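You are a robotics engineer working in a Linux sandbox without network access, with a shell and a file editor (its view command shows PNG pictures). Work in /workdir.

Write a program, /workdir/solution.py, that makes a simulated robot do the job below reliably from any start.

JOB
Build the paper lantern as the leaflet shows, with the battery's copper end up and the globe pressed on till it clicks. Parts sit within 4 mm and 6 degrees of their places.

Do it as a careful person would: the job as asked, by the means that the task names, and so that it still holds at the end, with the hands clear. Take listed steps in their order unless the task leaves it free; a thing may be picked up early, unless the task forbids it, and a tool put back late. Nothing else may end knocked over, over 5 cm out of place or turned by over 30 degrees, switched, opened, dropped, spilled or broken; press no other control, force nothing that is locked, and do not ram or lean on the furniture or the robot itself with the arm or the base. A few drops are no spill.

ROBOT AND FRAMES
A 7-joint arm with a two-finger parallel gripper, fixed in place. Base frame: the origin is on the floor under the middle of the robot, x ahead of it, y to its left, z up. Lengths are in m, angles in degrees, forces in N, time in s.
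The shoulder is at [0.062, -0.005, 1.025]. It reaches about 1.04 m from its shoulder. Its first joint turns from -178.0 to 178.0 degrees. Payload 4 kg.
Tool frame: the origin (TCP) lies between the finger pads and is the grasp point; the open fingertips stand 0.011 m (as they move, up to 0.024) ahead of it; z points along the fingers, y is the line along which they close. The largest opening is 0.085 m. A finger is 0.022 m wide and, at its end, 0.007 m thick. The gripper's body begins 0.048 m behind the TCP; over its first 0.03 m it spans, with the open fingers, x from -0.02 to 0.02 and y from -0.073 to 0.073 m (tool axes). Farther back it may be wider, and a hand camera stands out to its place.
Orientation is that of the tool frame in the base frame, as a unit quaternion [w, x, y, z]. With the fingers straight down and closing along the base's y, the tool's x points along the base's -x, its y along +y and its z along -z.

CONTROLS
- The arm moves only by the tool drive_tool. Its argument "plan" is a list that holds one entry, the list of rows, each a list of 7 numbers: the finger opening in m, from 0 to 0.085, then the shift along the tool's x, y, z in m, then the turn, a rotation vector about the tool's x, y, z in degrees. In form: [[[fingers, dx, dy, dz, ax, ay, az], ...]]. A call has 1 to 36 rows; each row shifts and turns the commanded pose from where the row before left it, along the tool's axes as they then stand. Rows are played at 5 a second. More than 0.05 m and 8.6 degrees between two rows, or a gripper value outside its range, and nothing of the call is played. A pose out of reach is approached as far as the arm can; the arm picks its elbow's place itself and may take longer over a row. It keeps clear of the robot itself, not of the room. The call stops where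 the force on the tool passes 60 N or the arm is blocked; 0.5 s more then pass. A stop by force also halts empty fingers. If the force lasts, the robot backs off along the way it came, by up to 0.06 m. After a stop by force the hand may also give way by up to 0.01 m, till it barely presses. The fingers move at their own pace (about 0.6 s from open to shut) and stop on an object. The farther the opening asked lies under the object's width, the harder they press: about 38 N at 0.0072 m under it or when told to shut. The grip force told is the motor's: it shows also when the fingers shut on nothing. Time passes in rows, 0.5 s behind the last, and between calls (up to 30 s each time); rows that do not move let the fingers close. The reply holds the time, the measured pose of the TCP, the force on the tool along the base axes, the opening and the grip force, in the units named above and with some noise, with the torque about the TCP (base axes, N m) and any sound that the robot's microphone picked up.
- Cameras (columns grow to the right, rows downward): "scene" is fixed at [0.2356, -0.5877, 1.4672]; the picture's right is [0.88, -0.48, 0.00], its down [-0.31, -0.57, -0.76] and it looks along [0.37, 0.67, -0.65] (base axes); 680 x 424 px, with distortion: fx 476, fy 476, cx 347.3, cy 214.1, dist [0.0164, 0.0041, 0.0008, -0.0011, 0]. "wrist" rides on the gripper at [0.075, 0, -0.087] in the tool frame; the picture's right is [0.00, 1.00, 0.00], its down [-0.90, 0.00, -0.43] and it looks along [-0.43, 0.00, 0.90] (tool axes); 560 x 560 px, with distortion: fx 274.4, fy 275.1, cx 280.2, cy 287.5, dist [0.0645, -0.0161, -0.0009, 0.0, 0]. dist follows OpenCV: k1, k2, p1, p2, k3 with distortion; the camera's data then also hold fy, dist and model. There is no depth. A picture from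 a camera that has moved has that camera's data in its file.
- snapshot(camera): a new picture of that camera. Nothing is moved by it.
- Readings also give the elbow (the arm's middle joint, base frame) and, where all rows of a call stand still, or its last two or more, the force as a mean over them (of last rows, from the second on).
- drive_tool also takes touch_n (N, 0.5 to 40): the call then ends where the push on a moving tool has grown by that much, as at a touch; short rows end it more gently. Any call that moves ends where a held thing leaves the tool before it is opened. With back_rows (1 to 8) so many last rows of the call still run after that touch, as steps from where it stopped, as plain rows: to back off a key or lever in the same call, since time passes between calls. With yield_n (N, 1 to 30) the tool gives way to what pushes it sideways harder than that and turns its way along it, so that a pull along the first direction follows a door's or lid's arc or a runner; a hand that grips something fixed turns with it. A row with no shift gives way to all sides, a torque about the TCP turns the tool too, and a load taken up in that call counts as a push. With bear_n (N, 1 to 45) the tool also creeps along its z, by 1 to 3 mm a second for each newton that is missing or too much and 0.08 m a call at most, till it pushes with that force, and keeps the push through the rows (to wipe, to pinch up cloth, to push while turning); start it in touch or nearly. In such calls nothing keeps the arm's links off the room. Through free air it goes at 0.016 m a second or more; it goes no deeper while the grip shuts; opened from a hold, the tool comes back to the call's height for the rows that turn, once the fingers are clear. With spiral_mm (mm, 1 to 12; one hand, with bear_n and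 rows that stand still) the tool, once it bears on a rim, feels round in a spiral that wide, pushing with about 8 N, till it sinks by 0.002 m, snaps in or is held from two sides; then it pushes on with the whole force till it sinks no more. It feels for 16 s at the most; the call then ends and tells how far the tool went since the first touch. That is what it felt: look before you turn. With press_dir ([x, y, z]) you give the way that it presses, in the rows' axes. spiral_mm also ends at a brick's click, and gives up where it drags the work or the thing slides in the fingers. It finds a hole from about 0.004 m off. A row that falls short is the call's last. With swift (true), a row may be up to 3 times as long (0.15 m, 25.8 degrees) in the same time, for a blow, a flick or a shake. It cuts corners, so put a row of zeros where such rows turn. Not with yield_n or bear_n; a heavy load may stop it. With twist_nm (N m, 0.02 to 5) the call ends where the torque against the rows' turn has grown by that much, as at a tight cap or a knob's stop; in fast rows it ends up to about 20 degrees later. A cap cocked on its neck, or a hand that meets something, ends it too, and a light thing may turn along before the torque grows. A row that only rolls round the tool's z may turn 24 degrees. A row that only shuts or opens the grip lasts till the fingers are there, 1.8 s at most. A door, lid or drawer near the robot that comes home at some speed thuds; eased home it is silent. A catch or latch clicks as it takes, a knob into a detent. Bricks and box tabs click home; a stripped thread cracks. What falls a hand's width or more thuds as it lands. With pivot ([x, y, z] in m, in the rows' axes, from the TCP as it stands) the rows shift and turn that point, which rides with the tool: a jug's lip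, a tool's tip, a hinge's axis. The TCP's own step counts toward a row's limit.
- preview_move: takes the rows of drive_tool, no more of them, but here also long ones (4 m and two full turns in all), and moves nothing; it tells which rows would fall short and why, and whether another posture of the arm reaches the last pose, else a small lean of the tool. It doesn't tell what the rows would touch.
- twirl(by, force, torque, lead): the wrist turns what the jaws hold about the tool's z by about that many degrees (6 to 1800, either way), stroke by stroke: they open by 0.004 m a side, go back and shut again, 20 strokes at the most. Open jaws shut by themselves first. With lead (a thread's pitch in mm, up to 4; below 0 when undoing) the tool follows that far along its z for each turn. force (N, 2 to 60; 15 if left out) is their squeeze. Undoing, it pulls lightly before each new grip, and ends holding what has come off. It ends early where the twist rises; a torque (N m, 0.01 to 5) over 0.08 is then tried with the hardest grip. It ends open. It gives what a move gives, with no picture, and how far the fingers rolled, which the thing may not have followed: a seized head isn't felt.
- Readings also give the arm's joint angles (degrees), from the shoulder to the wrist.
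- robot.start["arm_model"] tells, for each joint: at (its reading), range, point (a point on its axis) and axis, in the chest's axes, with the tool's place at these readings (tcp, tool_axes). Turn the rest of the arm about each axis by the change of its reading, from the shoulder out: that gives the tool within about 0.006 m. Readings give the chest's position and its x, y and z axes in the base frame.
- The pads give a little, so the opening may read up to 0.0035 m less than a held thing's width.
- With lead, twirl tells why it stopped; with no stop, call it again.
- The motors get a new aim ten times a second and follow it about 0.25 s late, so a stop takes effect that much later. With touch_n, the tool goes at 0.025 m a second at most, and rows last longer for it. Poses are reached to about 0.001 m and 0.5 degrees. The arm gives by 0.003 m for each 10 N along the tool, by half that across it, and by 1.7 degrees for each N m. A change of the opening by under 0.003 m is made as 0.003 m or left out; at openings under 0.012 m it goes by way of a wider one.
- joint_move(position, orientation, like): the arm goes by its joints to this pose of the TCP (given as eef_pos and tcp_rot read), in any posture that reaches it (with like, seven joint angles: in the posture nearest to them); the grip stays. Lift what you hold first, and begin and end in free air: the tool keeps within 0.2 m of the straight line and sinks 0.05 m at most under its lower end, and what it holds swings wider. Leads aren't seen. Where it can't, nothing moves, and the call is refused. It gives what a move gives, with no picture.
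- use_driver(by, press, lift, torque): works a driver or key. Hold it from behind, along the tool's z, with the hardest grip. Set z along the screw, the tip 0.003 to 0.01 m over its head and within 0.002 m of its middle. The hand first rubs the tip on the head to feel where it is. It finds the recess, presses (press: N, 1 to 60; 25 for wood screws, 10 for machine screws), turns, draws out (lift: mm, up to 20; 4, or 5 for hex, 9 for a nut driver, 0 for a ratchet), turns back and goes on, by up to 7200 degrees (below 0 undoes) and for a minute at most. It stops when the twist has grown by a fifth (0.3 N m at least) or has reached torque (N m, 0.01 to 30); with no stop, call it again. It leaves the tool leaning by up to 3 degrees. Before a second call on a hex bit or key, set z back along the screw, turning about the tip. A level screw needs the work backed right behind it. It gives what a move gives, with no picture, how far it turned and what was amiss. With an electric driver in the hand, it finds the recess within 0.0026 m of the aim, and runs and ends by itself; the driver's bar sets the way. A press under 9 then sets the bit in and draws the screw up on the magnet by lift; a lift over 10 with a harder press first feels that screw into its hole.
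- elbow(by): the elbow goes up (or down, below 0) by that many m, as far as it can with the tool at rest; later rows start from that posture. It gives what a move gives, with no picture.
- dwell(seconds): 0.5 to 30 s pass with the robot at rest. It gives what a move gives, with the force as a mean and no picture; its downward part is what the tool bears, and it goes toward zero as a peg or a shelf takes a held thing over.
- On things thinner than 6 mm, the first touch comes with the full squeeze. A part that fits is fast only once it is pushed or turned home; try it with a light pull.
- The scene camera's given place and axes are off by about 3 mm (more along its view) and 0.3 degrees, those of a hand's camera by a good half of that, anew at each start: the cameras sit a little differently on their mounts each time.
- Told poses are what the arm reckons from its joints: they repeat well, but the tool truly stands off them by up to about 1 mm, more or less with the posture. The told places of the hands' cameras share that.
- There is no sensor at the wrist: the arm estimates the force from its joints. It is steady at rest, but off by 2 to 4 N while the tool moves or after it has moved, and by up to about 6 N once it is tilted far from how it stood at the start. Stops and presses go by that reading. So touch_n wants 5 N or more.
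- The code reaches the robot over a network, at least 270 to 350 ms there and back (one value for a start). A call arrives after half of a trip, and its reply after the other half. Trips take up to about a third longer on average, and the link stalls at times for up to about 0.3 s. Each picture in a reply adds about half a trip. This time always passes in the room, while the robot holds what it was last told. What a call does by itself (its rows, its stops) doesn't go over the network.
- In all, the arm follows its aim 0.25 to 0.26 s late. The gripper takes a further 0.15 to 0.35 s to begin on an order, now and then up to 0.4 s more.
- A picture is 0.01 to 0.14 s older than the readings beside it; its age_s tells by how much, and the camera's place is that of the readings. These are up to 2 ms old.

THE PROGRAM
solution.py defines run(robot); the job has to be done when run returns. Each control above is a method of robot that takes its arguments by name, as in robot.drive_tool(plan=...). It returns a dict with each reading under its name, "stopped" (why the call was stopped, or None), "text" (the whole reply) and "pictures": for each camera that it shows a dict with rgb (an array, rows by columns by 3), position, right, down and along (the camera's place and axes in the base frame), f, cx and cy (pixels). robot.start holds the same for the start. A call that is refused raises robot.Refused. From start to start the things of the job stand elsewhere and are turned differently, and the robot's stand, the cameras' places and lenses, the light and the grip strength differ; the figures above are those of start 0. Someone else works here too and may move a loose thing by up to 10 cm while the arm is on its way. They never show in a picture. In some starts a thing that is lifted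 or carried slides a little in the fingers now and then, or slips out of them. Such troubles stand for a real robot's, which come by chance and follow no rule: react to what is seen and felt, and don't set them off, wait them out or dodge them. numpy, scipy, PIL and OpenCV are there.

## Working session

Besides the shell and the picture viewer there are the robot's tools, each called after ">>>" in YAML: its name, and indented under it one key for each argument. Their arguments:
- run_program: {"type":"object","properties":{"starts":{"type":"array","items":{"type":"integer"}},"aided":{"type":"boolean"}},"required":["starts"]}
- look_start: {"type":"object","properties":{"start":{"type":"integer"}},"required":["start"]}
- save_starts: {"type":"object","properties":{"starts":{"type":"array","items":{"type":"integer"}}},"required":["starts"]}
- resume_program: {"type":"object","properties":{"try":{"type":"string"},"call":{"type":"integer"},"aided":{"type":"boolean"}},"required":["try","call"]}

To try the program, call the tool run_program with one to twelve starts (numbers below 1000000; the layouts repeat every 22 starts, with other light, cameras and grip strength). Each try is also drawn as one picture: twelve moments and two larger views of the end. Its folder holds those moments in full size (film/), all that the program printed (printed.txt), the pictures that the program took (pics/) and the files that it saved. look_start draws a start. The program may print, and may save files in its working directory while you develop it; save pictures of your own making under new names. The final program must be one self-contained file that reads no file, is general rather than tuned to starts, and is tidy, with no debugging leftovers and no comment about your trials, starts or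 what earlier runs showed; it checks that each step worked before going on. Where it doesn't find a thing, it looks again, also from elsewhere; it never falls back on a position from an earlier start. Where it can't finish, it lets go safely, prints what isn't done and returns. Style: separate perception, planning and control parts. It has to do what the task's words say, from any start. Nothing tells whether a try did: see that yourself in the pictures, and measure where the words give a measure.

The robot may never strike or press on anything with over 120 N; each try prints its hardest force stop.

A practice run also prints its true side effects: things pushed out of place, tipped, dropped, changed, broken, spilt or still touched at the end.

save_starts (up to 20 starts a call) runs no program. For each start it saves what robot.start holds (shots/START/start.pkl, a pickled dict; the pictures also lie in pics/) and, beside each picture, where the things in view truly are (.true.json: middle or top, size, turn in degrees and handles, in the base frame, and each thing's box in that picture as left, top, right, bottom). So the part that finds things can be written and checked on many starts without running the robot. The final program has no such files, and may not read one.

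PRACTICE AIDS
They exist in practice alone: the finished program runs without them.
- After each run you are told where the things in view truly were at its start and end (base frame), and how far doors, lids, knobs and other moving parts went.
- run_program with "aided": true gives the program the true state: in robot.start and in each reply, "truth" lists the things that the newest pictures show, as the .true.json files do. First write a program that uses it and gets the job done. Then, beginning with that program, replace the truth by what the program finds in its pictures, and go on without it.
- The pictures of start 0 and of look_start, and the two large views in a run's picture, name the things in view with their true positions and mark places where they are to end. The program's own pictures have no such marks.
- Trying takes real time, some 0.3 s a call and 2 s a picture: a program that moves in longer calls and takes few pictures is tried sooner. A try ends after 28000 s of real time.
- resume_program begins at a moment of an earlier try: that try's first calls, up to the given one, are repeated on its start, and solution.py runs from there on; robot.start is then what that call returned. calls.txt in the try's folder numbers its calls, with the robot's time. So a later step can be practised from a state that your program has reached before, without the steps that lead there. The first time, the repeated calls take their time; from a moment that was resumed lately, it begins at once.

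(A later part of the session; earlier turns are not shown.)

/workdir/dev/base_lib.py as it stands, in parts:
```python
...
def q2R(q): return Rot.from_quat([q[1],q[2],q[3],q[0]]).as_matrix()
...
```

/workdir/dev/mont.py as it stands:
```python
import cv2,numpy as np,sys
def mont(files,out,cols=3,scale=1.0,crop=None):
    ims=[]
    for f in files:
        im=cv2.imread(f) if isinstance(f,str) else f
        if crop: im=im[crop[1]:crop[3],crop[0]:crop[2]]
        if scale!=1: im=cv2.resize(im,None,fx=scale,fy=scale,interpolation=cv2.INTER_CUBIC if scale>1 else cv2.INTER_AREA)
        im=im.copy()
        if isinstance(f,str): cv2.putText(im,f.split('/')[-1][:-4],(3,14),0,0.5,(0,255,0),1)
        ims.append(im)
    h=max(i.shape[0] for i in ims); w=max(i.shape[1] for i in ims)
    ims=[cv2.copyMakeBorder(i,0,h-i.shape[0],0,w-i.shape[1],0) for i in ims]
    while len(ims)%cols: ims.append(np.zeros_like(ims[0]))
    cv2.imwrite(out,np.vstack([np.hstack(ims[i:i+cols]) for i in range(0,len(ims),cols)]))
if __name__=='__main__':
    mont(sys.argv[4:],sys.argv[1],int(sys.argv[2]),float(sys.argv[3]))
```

View /tmp/b.png

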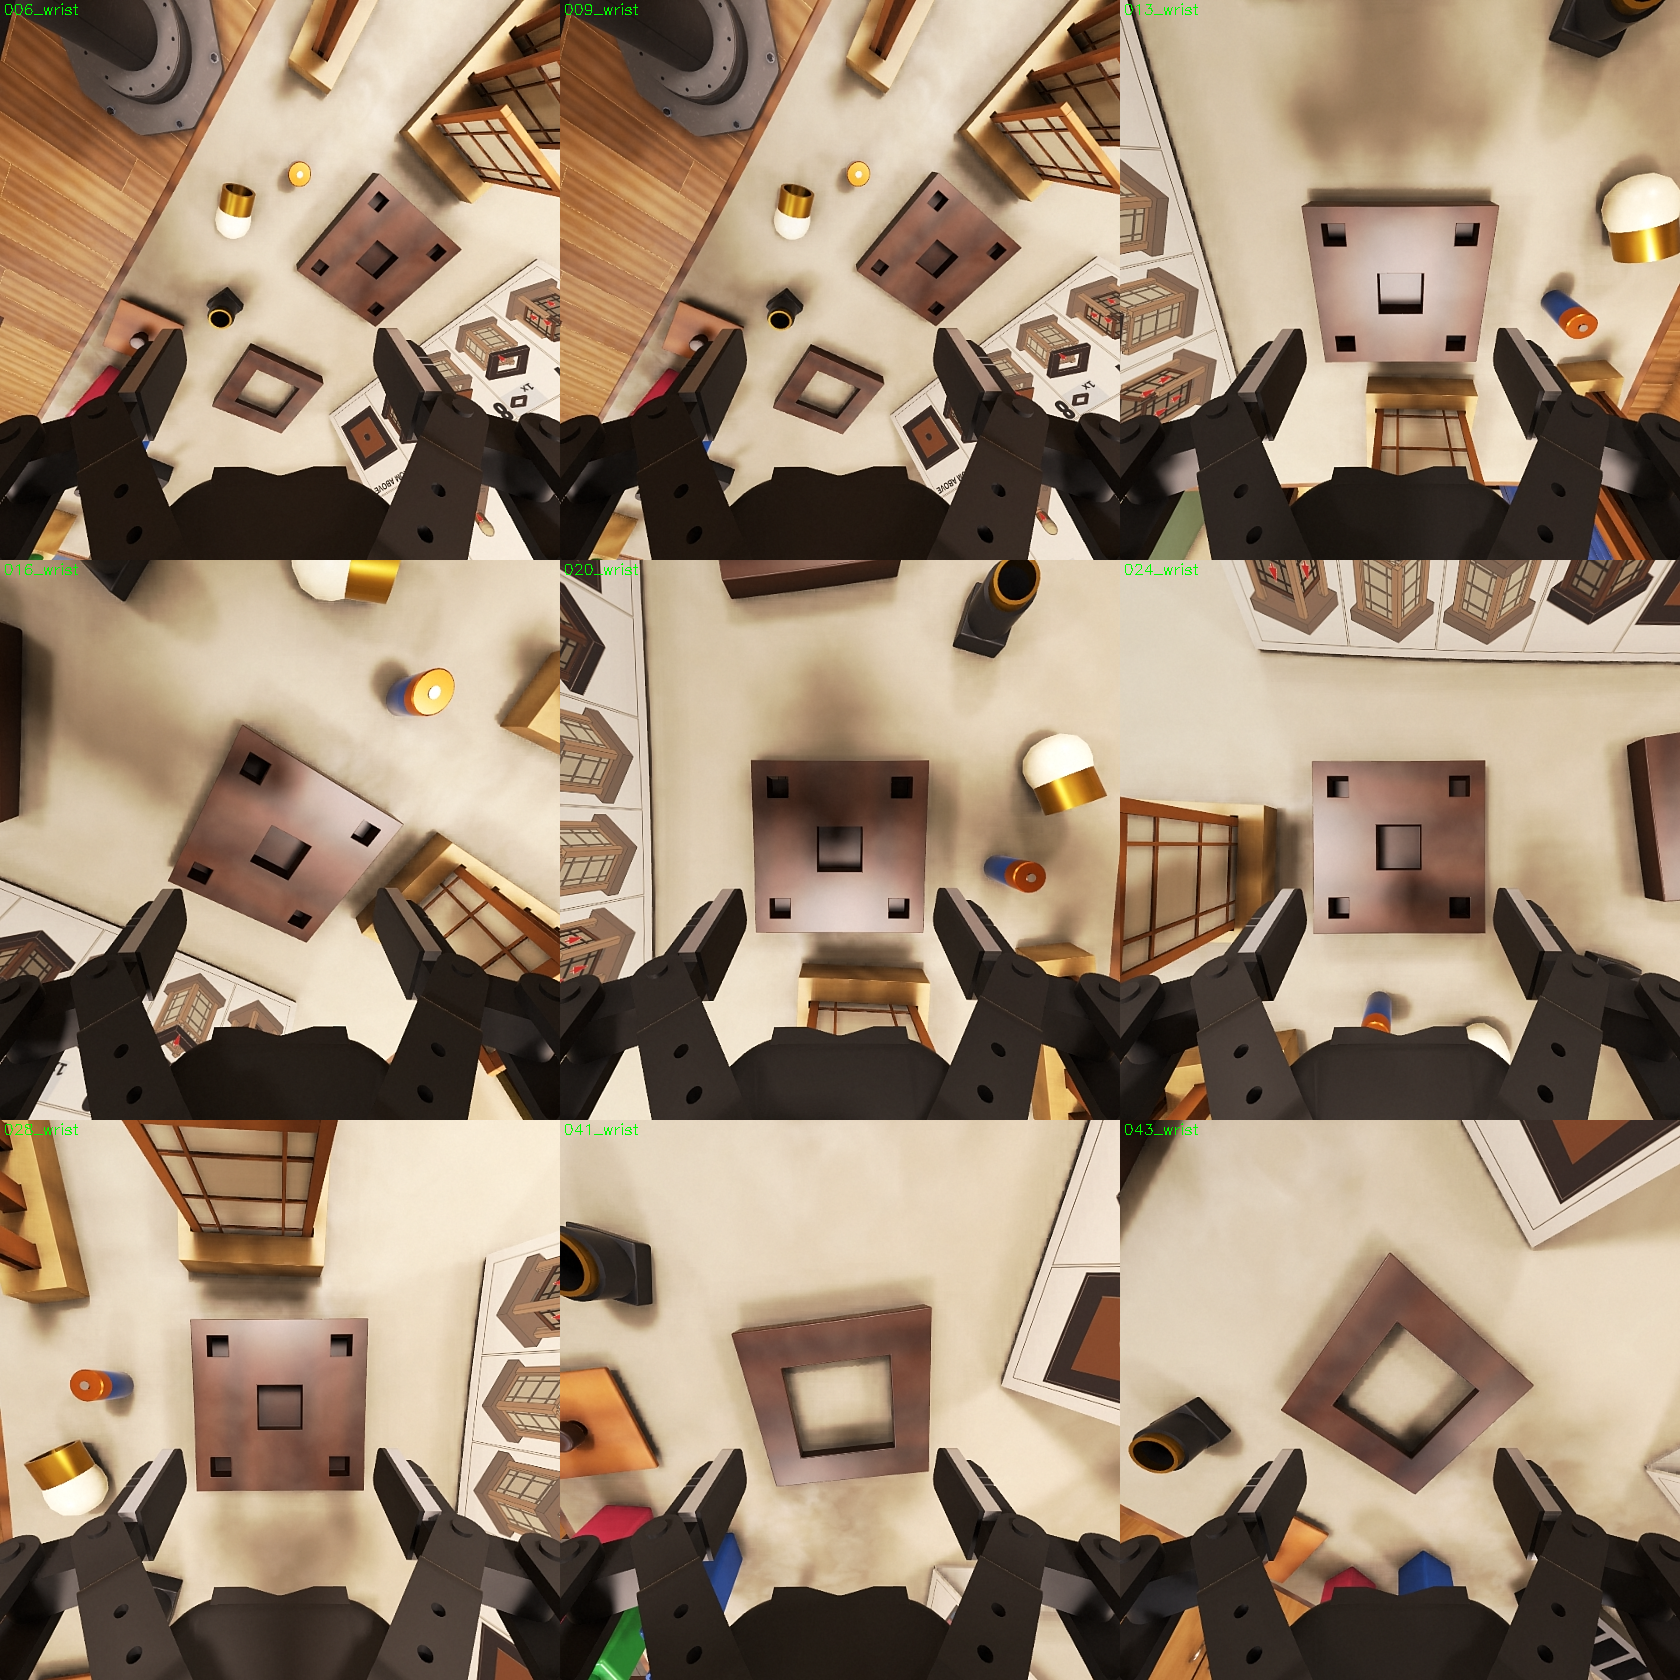

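View /tmp/c.png

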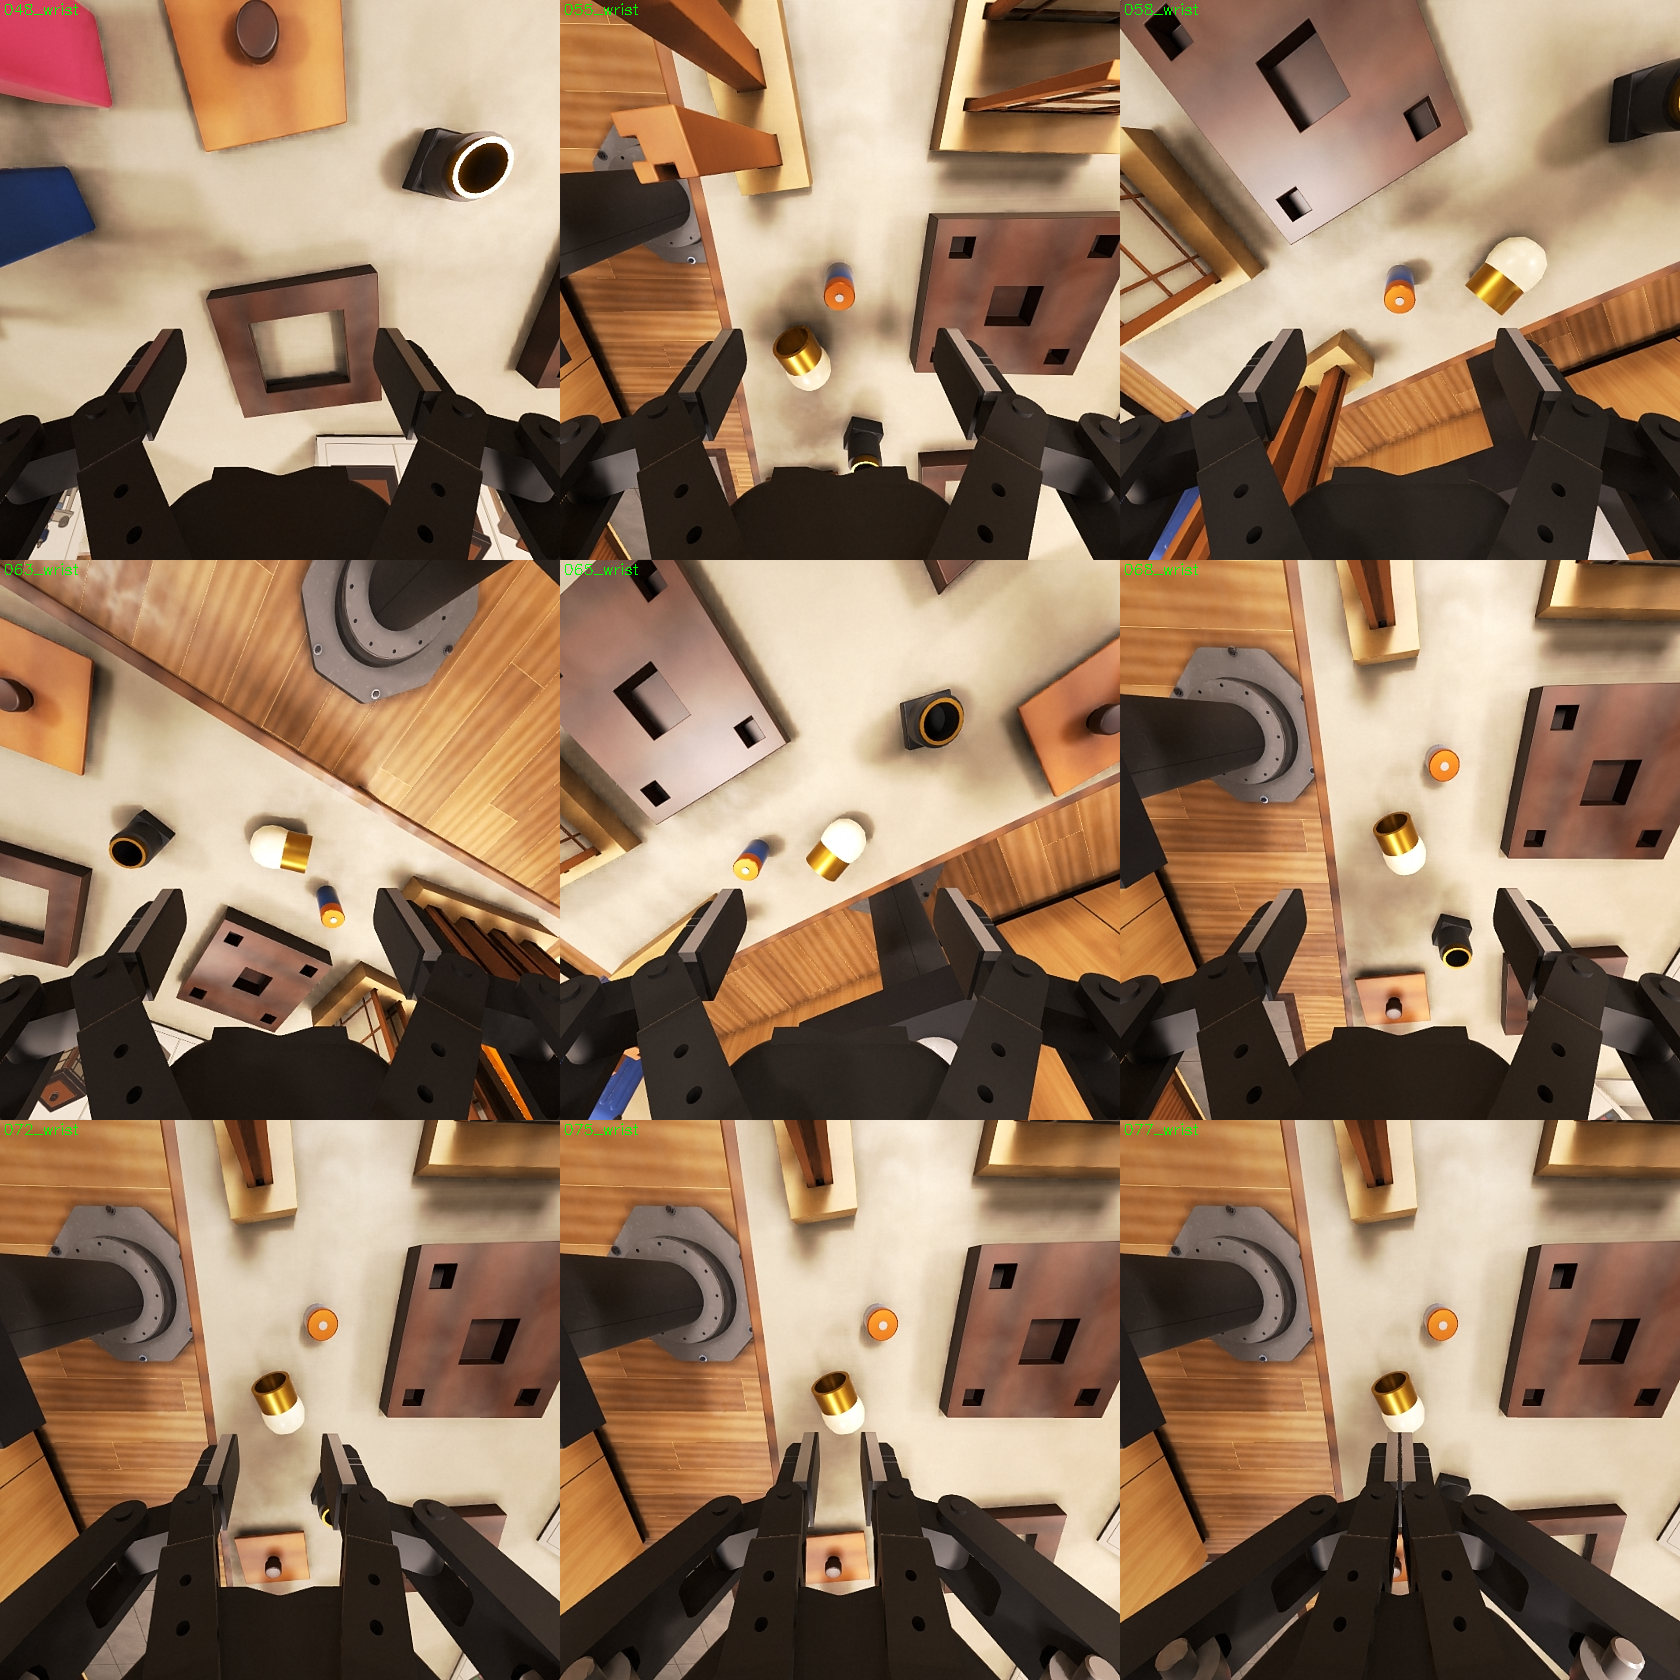

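```bash
cd /workdir; python3 - <<'EOF'
import pickle,numpy as np,sys
sys.path.insert(0,'dev')
from base_lib import *
np.set_printoptions(precision=4,suppress=True,linewidth=200)
for i in range(22):
    s=pickle.load(open(f'shots/{i}/start.pkl','rb')); w=s['pictures']['wrist']
    R=q2R(s['tcp_rot']); 
    print(i,R.T@(w['position']-s['eef_pos']),R.T@w['along'],R.T@w['right'],w['f'],w['cx'],w['cy'],w['dist'], w['rgb'].shape, w['rgb'].mean((0,1)).round())
log=pickle.load(open('runs/004_start1/log.pkl','rb'))
for t,o,r in log[:8]:
    w=o['pictures']['wrist']; R=q2R(r['tcp_rot']); print(R.T@(w['position']-r['eef_pos']),R.T@w['along'],w['position'],w['along'])
EOF
python3 - <<'EOF'
import sys; sys.path.insert(0,'/workdir/dev')
from mont import mont
import cv2
p='/workdir/runs/004_start1/pics/'
def c(f,x,y,r=50): return cv2.resize(cv2.imread(f)[y-r:y+r,x-r:x+r],None,fx=260/r,fy=260/r,interpolation=cv2.INTER_CUBIC)
q='/workdir/runs/003_start0/pics/'
mont([c(p+'055_wrist.png',85,140),c(p+'055_wrist.png',240,355),c(p+'048_wrist.png',460,165,60),c(p+'043_wrist.png',60,315,58),c(p+'028_wrist.png',80,360),c(q+'039_wrist.png',190,150,90),c(p+'028_wrist.png',240,250,70),c(q+'056_wrist.png',300,130,70),c(q+'049_wrist.png',280,220,80)],'/tmp/a.png',3)
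EOF
```

```text
0 [ 0.0751  0.0008 -0.0873] [-0.4296 -0.0002  0.903 ] [-0.0019  1.     -0.0006] 274.4 280.2 287.5 [ 0.0645 -0.0161 -0.0009  0.      0.    ] (560, 560, 3) [163. 127.  95.]
1 [ 0.0762  0.0001 -0.0876] [-0.43   -0.0005  0.9029] [-0.0007  1.      0.0001] 274.4 280.2 287.5 [ 0.0645 -0.0161 -0.0009  0.      0.    ] (560, 560, 3) [164. 135. 107.]
2 [ 0.0756  0.0008 -0.0876] [-0.4301 -0.0006  0.9028] [0.0005 1.     0.0009] 274.4 280.2 287.5 [ 0.0645 -0.0161 -0.0009  0.      0.    ] (560, 560, 3) [149. 123.  98.]
3 [ 0.0759 -0.0001 -0.0877] [-0.4291 -0.0003  0.9033] [-0.0005  1.      0.0001] 274.4 280.2 287.5 [ 0.0645 -0.0161 -0.0009  0.      0.    ] (560, 560, 3) [177. 141. 101.]
4 [ 0.0742  0.0001 -0.0874] [-0.4284  0.0006  0.9036] [ 0.0001  1.     -0.0006] 274.4 280.2 287.5 [ 0.0645 -0.0161 -0.0009  0.      0.    ] (560, 560, 3) [147. 120.  95.]
5 [ 0.0745  0.0011 -0.087 ] [-0.4305 -0.0021  0.9027] [-0.0011  1.      0.0018] 274.4 280.2 287.5 [ 0.0645 -0.0161 -0.0009  0.      0.    ] (560, 560, 3) [158. 128.  96.]
6 [ 0.0749 -0.001  -0.0874] [-0.4283 -0.0006  0.9036] [-0.0017  1.     -0.0002] 274.4 280.2 287.5 [ 0.0645 -0.0161 -0.0009  0.      0.    ] (560, 560, 3) [171. 133.  98.]
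7 [ 0.0739 -0.0004 -0.0873] [-0.4307 -0.0003  0.9025] [0.001  1.     0.0008] 274.4 280.2 287.5 [ 0.0645 -0.0161 -0.0009  0.      0.    ] (560, 560, 3) [154. 124.  91.]
8 [ 0.0754 -0.0007 -0.0874] [-0.4292 -0.0004  0.9032] [-0.0004  1.      0.0003] 274.4 280.2 287.5 [ 0.0645 -0.0161 -0.0009  0.      0.    ] (560, 560, 3) [158. 129.  95.]
9 [ 0.0748  0.0009 -0.0874] [-0.4294  0.0007  0.9032] [-0.0002  1.     -0.0008] 274.4 280.2 287.5 [ 0.0645 -0.0161 -0.0009  0.      0.    ] (560, 560, 3) [146. 121.  91.]
10 [ 0.0755  0.001  -0.0871] [-0.4303 -0.0018  0.9028] [-0.0004  1.      0.0018] 274.4 280.2 287.5 [ 0.0645 -0.0161 -0.0009  0.      0.    ] (560, 560, 3) [177. 132.  96.]
11 [ 0.0742  0.0002 -0.0874] [-0.4301 -0.0014  0.9027] [-0.0005  1.      0.0014] 274.4 280.2 287.5 [ 0.0645 -0.0161 -0.0009  0.      0.    ] (560, 560, 3) [157. 130.  99.]
12 [ 0.0738  0.0002 -0.0874] [-0.4305 -0.0001  0.9027] [0.0002 1.     0.0003] 274.4 280.2 287.5 [ 0.0645 -0.0161 -0.0009  0.      0.    ] (560, 560, 3) [145. 121.  94.]
13 [ 0.0761  0.0009 -0.0875] [-0.4303 -0.0019  0.9026] [-0.0013  1.      0.0015] 274.4 280.2 287.5 [ 0.0645 -0.0161 -0.0009  0.      0.    ] (560, 560, 3) [151. 122.  87.]
14 [ 0.0743 -0.0009 -0.0875] [-0.4293  0.      0.9033] [0.0007 1.     0.0003] 274.4 280.2 287.5 [ 0.0645 -0.0161 -0.0009  0.      0.    ] (560, 560, 3) [158. 133. 109.]
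15 [ 0.0743  0.     -0.0874] [-0.4298 -0.001   0.903 ] [-0.0001  1.      0.001 ] 274.4 280.2 287.5 [ 0.0645 -0.0161 -0.0009  0.      0.    ] (560, 560, 3) [143. 121.  97.]
16 [ 0.0757  0.0006 -0.0876] [-0.4298  0.0008  0.903 ] [ 0.0003  1.     -0.0007] 274.4 280.2 287.5 [ 0.0645 -0.0161 -0.0009  0.      0.    ] (560, 560, 3) [165. 128.  91.]
17 [ 0.0761  0.     -0.0869] [-0.4314  0.0004  0.9022] [-0.0013  1.     -0.0011] 274.4 280.2 287.5 [ 0.0645 -0.0161 -0.0009  0.      0.    ] (560, 560, 3) [157. 126.  90.]
18 [ 0.0743 -0.0002 -0.0874] [-0.4318 -0.0007  0.902 ] [-0.0001  1.      0.0007] 274.4 280.2 287.5 [ 0.0645 -0.0161 -0.0009  0.      0.    ] (560, 560, 3) [154. 128.  99.]
19 [ 0.0752 -0.0004 -0.0873] [-0.4303 -0.0007  0.9027] [0.0008 1.     0.0012] 274.4 280.2 287.5 [ 0.0645 -0.0161 -0.0009  0.      0.    ] (560, 560, 3) [167. 137.  98.]
20 [ 0.0739  0.0006 -0.0873] [-0.4302  0.0007  0.9027] [-0.0002  1.     -0.0009] 274.4 280.2 287.5 [ 0.0645 -0.0161 -0.0009  0.      0.    ] (560, 560, 3) [157. 128. 101.]
21 [ 0.0741  0.0001 -0.0872] [-0.4311 -0.002   0.9023] [0.0001 1.     0.0023] 274.4 280.2 287.5 [ 0.0645 -0.0161 -0.0009  0.      0.    ] (560, 560, 3) [158. 128.  98.]
[ 0.0756 -0.0011 -0.0875] [-0.4305  0.0013  0.9026] [0.4939 0.0244 1.1218] [ 0.2658 -0.3458 -0.8999]
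[ 0.076  -0.0006 -0.0875] [-0.4312  0.0013  0.9023] [0.4927 0.0241 1.1195] [ 0.2696 -0.3439 -0.8995]
[ 0.075   0.0008 -0.0875] [-0.4301  0.0005  0.9028] [ 0.6806 -0.1117  0.989 ] [ 0.0007  0.4275 -0.904 ]
[ 0.0758  0.0008 -0.0878] [-0.4297  0.0009  0.9029] [ 0.5847 -0.0565  0.9879] [ 0.3668  0.219  -0.9041]
[ 0.075   0.0009 -0.0873] [-0.4295 -0.0015  0.903 ] [ 0.6797 -0.0245  1.0119] [ 0.0025  0.0956 -0.9954]
[ 0.0741 -0.0002 -0.0881] [-0.43   -0.      0.9029] [ 0.6819 -0.0013  1.0139] [-0.0069  0.0033 -1.    ]
[ 0.0753 -0.0011 -0.0872] [-0.431   0.0001  0.9023] [0.6801 0.0244 1.0129] [ 0.0013 -0.0956 -0.9954]
[ 0.076  -0.0018 -0.0885] [-0.4307  0.004   0.9025] [ 0.7105 -0.1981  0.9674] [-0.0035 -0.4333 -0.9013]
```

View /tmp/a.png

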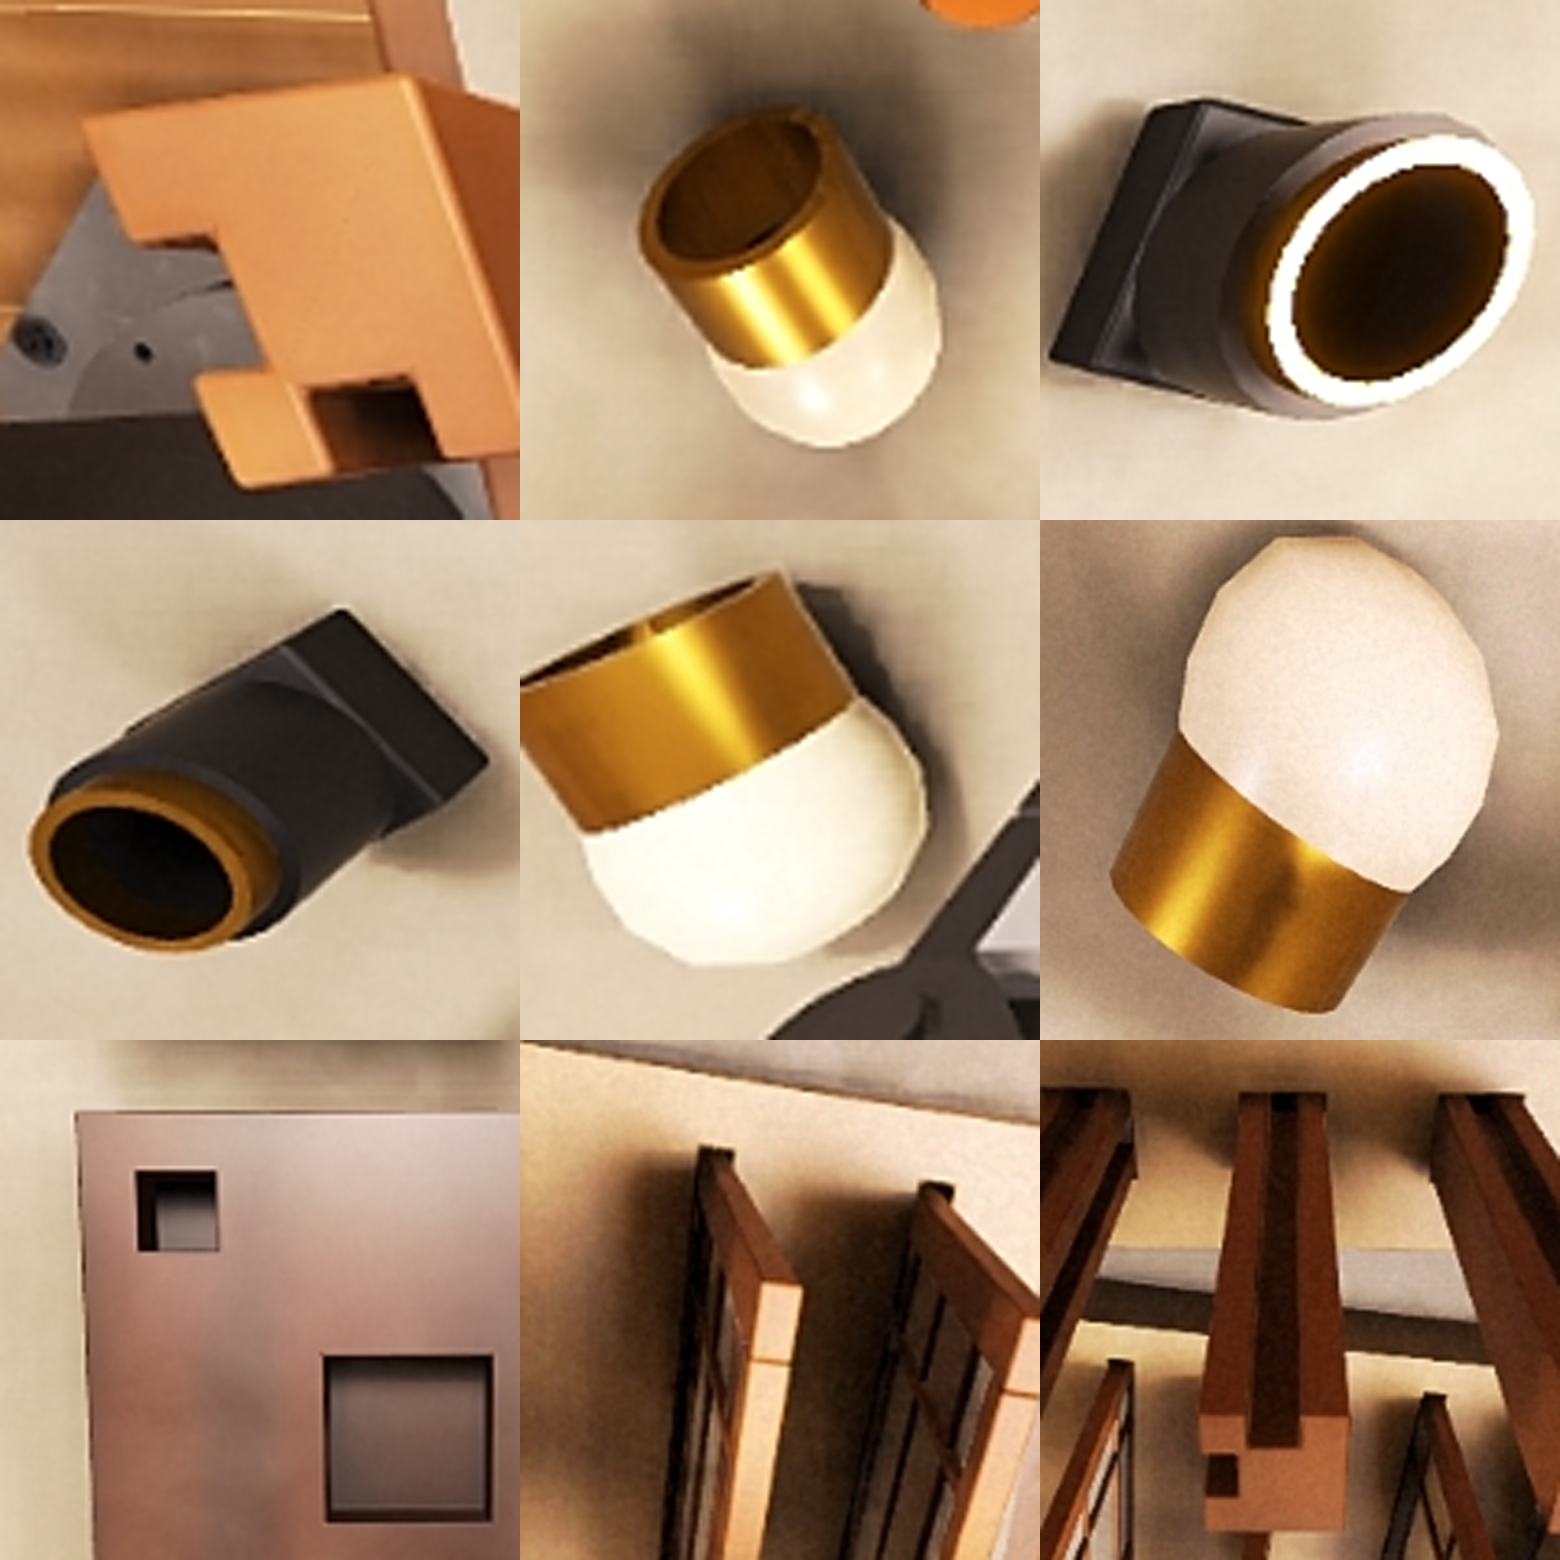

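```bash
cd /workdir; cat > dev/vis0.py <<'EOF'
import numpy as np, cv2, pickle
from scipy.spatial.transform import Rotation as Rot
from scipy.optimize import least_squares
def rv(v): return cv2.Rodrigues(np.asarray(v,float))[0]
class View:
    def __init__(s,pic):
        s.rgb=pic['rgb']; s.c0=np.array(pic['position'],float)
        R=np.array([pic['right'],pic['down'],pic['along']],float).T
        u,_,vt=np.linalg.svd(R); s.R0=u@vt
        s.f=np.array([pic['f'],pic.get('fy',pic['f'])]); s.pp=np.array([pic['cx'],pic['cy']]); s.d=np.array(pic['dist'])
        s.img=cv2.GaussianBlur(s.rgb.astype(np.float32),(0,0),0.6)
        s.set(np.zeros(7))
    def set(s,m):
        s.c=s.c0+s.R0@m[:3]; s.R=s.R0@rv(m[3:6]); s.k=1+m[6]
    def proj(s,X):
        Y=(X-s.c)@s.R; x=Y[:,:2]/np.maximum(Y[:,2:],1e-3); r2=(x*x).sum(1,keepdims=True)
        k1,k2,p1,p2,k3=s.d; xy=x[:,:1]*x[:,1:]
        t=np.hstack([2*p1*xy+p2*(r2+2*x[:,:1]**2),p1*(r2+2*x[:,1:]**2)+2*p2*xy])
        return (x*(1+r2*(k1+r2*(k2+r2*k3)))+t)*s.f*s.k+s.pp
    def ray(s,uv):
        K=np.array([[s.f[0]*s.k,0,s.pp[0]],[0,s.f[1]*s.k,s.pp[1]],[0,0,1]])
        x=cv2.undistortPoints(np.array(uv,float).reshape(-1,1,2),K,s.d).reshape(-1,2)
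        return np.c_[x,np.ones(len(x))]@s.R.T
    def edge(s,uv,n,r):
        t=np.arange(-r-1,r+1.01,0.5); tn=np.c_[-n[:,1],n[:,0]]
        pr=0
        for o in (-1,0,1):
            P=(uv+o*tn)[:,None]+t[None,:,None]*n[:,None]
            pr=pr+cv2.remap(s.img,P[...,0].astype(np.float32),P[...,1].astype(np.float32),cv2.INTER_CUBIC,borderMode=cv2.BORDER_REPLICATE)/3
        g=np.linalg.norm(pr[:,2:]-pr[:,:-2],axis=2); t=t[1:-1]
        pk=(g[:,1:-1]>=g[:,:-2])&(g[:,1:-1]>=g[:,2:])
        i=np.argmax(pk*g[:,1:-1]*np.exp(-0.5*(t[1:-1]/r)**2),1)+1; k=np.arange(len(g))
        a,b,c=g[k,i-1],g[k,i],g[k,i+1]
        off=t[i]+0.25*(a-c)/np.minimum(a-2*b+c,-1e-6)
        return off,b*pk[k,i-1]
def seg(a,b,n):
    a=np.array(a,float);b=np.array(b,float);t=(np.arange(n)+0.5)/n*0.84+0.08
    return a+t[:,None]*(b-a),np.tile((b-a)/np.linalg.norm(b-a),(n,1))
def cat(l): return np.vstack([x[0] for x in l]),np.vstack([x[1] for x in l])
def sq(cx,cy,h,z,n,hy=None):
    hy=h if hy is None else hy
    c=[(cx-h,cy-hy,z),(cx+h,cy-hy,z),(cx+h,cy+hy,z),(cx-h,cy+hy,z)]
    return cat([seg(c[i],c[(i+1)%4],n) for i in range(4)])
def circ(r,z,n):
    t=np.arange(n)*2*np.pi/n
    return np.c_[r*np.cos(t),r*np.sin(t),np.full(n,z)],np.c_[-np.sin(t),np.cos(t),0*t]
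def gripmask(uv):
    return (uv[:,1]>455)|((uv[:,1]>318)&(np.abs(uv[:,0]-280)>82))|(uv.min(1)<4)|(uv.max(1)>555)
def fit(views,model,x0,prior,radii=(8,5,3,2,1.5),verbose=True):
    """model(x,i)->world pts,tangents ; sets the view itself"""
    x=np.array(x0,float); x0=x.copy()
    for r in radii:
        obs=[]
        for i,v in enumerate(views):
            P,T=model(x,i); uv=v.proj(P); d=v.proj(P+1e-4*T)-uv; d/=np.linalg.norm(d,axis=1,keepdims=True)+1e-12; n=np.c_[-d[:,1],d[:,0]]
            off,g=v.edge(uv,n,r); ok=(g>8)&~gripmask(uv)
            obs.append((uv+off[:,None]*n,n,ok))
        def res(x):
            return np.concatenate([(((lambda P:v.proj(P))(model(x,i)[0])-o[0])*o[1]).sum(1)[o[2]] for i,(v,o) in enumerate(zip(views,obs))]+[(x-x0)/prior*0.3])
        s=least_squares(res,x,loss='cauchy',f_scale=max(0.3,r/4),x_scale=np.minimum(prior,0.01),max_nfev=15); x=s.x
    if verbose: print('n',len(s.fun),'median res',np.median(np.abs(s.fun)))
    return x
def overlay(v,P,scale=4,pad=12,size=None):
    uv=v.proj(P); lo=np.clip(uv.min(0)-pad,0,550).astype(int); hi=np.clip(uv.max(0)+pad,lo+10,None).astype(int)
    im=v.rgb[lo[1]:hi[1],lo[0]:hi[0],::-1]
    if size: scale=size/max(im.shape[:2])
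    im=cv2.resize(im,None,fx=scale,fy=scale,interpolation=cv2.INTER_CUBIC)
    for p in (uv-lo+0.5)*scale-0.5: cv2.circle(im,tuple((p*16).astype(int).tolist()),18,(0,255,0),-1,cv2.LINE_AA,4)
    return im
def pose(p,yaw): return np.array(p),rv([0,0,yaw])
def tf(PT,p,R): return PT[0]@R.T+p,PT[1]@R.T
EOF
cat > dev/fit1.py <<'EOF'
import sys; sys.path.insert(0,'/workdir/dev')
from vis0 import *; from mont import mont
np.set_printoptions(precision=2,suppress=True,linewidth=200)
log=pickle.load(open('runs/004_start1/log.pkl','rb'))
V=[View(o['pictures']['wrist']) for t,o,r in log]
vb=V[1:7]
def base(x): 
    return cat([sq(0,0,0.078,0,25),sq(0,0,x[0],0,10)]+[sq(a*x[1],b*x[1],x[2],0,5) for a in(-1,1) for b in (-1,1)])
def model(x,i):
    vb[i].set(x[4:11]); return tf(base(x[11:]),x[:3],rv([0,0,x[3]]))
x0=[0.681,0,0.766,0]+[0]*7+[0.0205,0.055,0.0095]
for pf in (1e-6,0.02):
    x=fit(vb,model,x0,np.array([.01,.01,.01,.1]+[.005]*3+[.005]*3+[pf]+[.01]*3),radii=(8,6,4,3,2,1.5,1.5)); print(x*1000)
    for i in range(len(vb)):
        def m1(y,j):
            vb[i].set(x[4:11]); return tf(base(x[11:]),y[:3],rv([0,0,y[3]]))
        print((fit([vb[i]],m1,x[:4],np.array([.01,.01,.01,.1]),radii=(3,2,1.5))-x[:4])*1000)
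mont([overlay(v,model(x,i)[0],size=520) for i,v in enumerate(vb)],'/tmp/a.png',3)
np.save('/tmp/mount1.npy',x[4:11])
EOF
python3 dev/fit1.py
```

```text
Traceback (most recent call last):
  File "/workdir/dev/fit1.py", line 5, in <module>
    V=[View(o['pictures']['wrist']) for t,o,r in log]
            ~~~~~~~~~~~~~^^^^^^^^^
KeyError: 'wrist'
```

View /tmp/a.png

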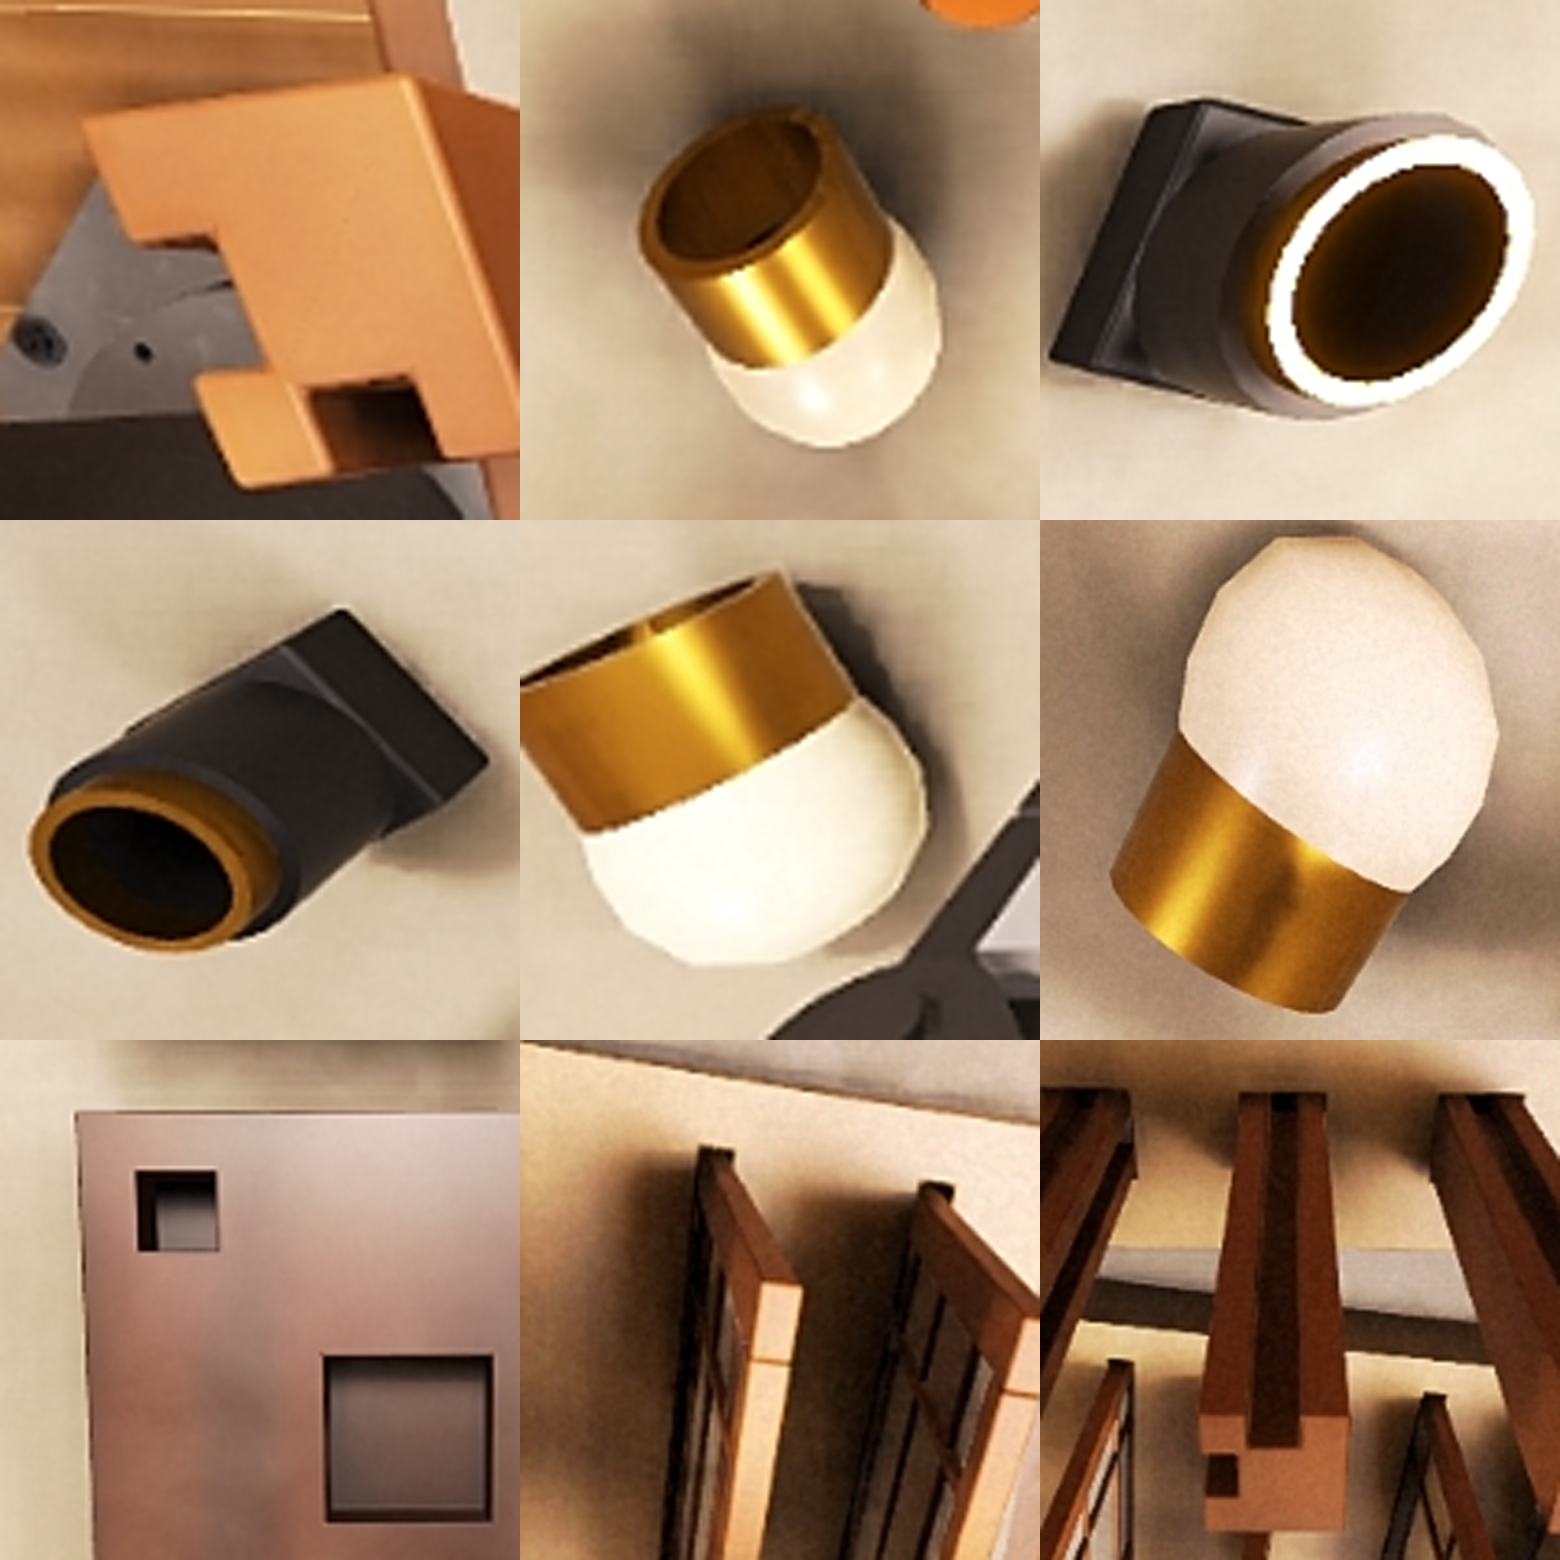

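```bash
cd /workdir; sed -i "s/for t,o,r in log\]/for t,o,r in log if 'wrist' in o['pictures']]/" dev/fit1.py; python3 dev/fit1.py
```

```text
n 1283 median res 0.1594927451158879
[680.37   0.64 766.22  -4.34   0.79  -0.93  -3.2   -4.93  -0.74   4.59   0.    20.82  55.02   9.57]
n 221 median res 0.094950521650664
[ 0.12  0.02 -0.16 -0.37]
n 224 median res 0.1458977869462743
[-0.09 -0.01  0.21  0.12]
n 218 median res 0.2132770304774435
[ 0.04  0.04 -0.29  0.75]
n 210 median res 0.17588172738692737
[ 0.22  0.01 -0.45 -0.23]
n 210 median res 0.14733130855345666
[-0.01 -0.16  0.18 -0.72]
n 210 median res 0.13674833290046046
[-0.06  0.06  0.1  -0.1 ]
n 1283 median res 0.16281749078925156
[680.37   0.63 766.14  -3.15   0.39  -1.1   -4.41  -5.52   0.78   3.61   5.2   20.82  55.02   9.57]
n 221 median res 0.09278700856914886
[ 0.27  0.   -0.43 -0.35]
n 224 median res 0.1275359032028915
[-0.1  -0.03  0.24  0.3 ]
n 218 median res 0.21322403844142662
[ 0.03  0.03 -0.26  0.99]
n 210 median res 0.17175932179847253
[ 0.22  0.01 -0.44 -0.27]
n 210 median res 0.15694583001954335
[-0.01 -0.15  0.2  -0.79]
n 210 median res 0.12984031175444882
[-0.05  0.05  0.09 -0.36]
```

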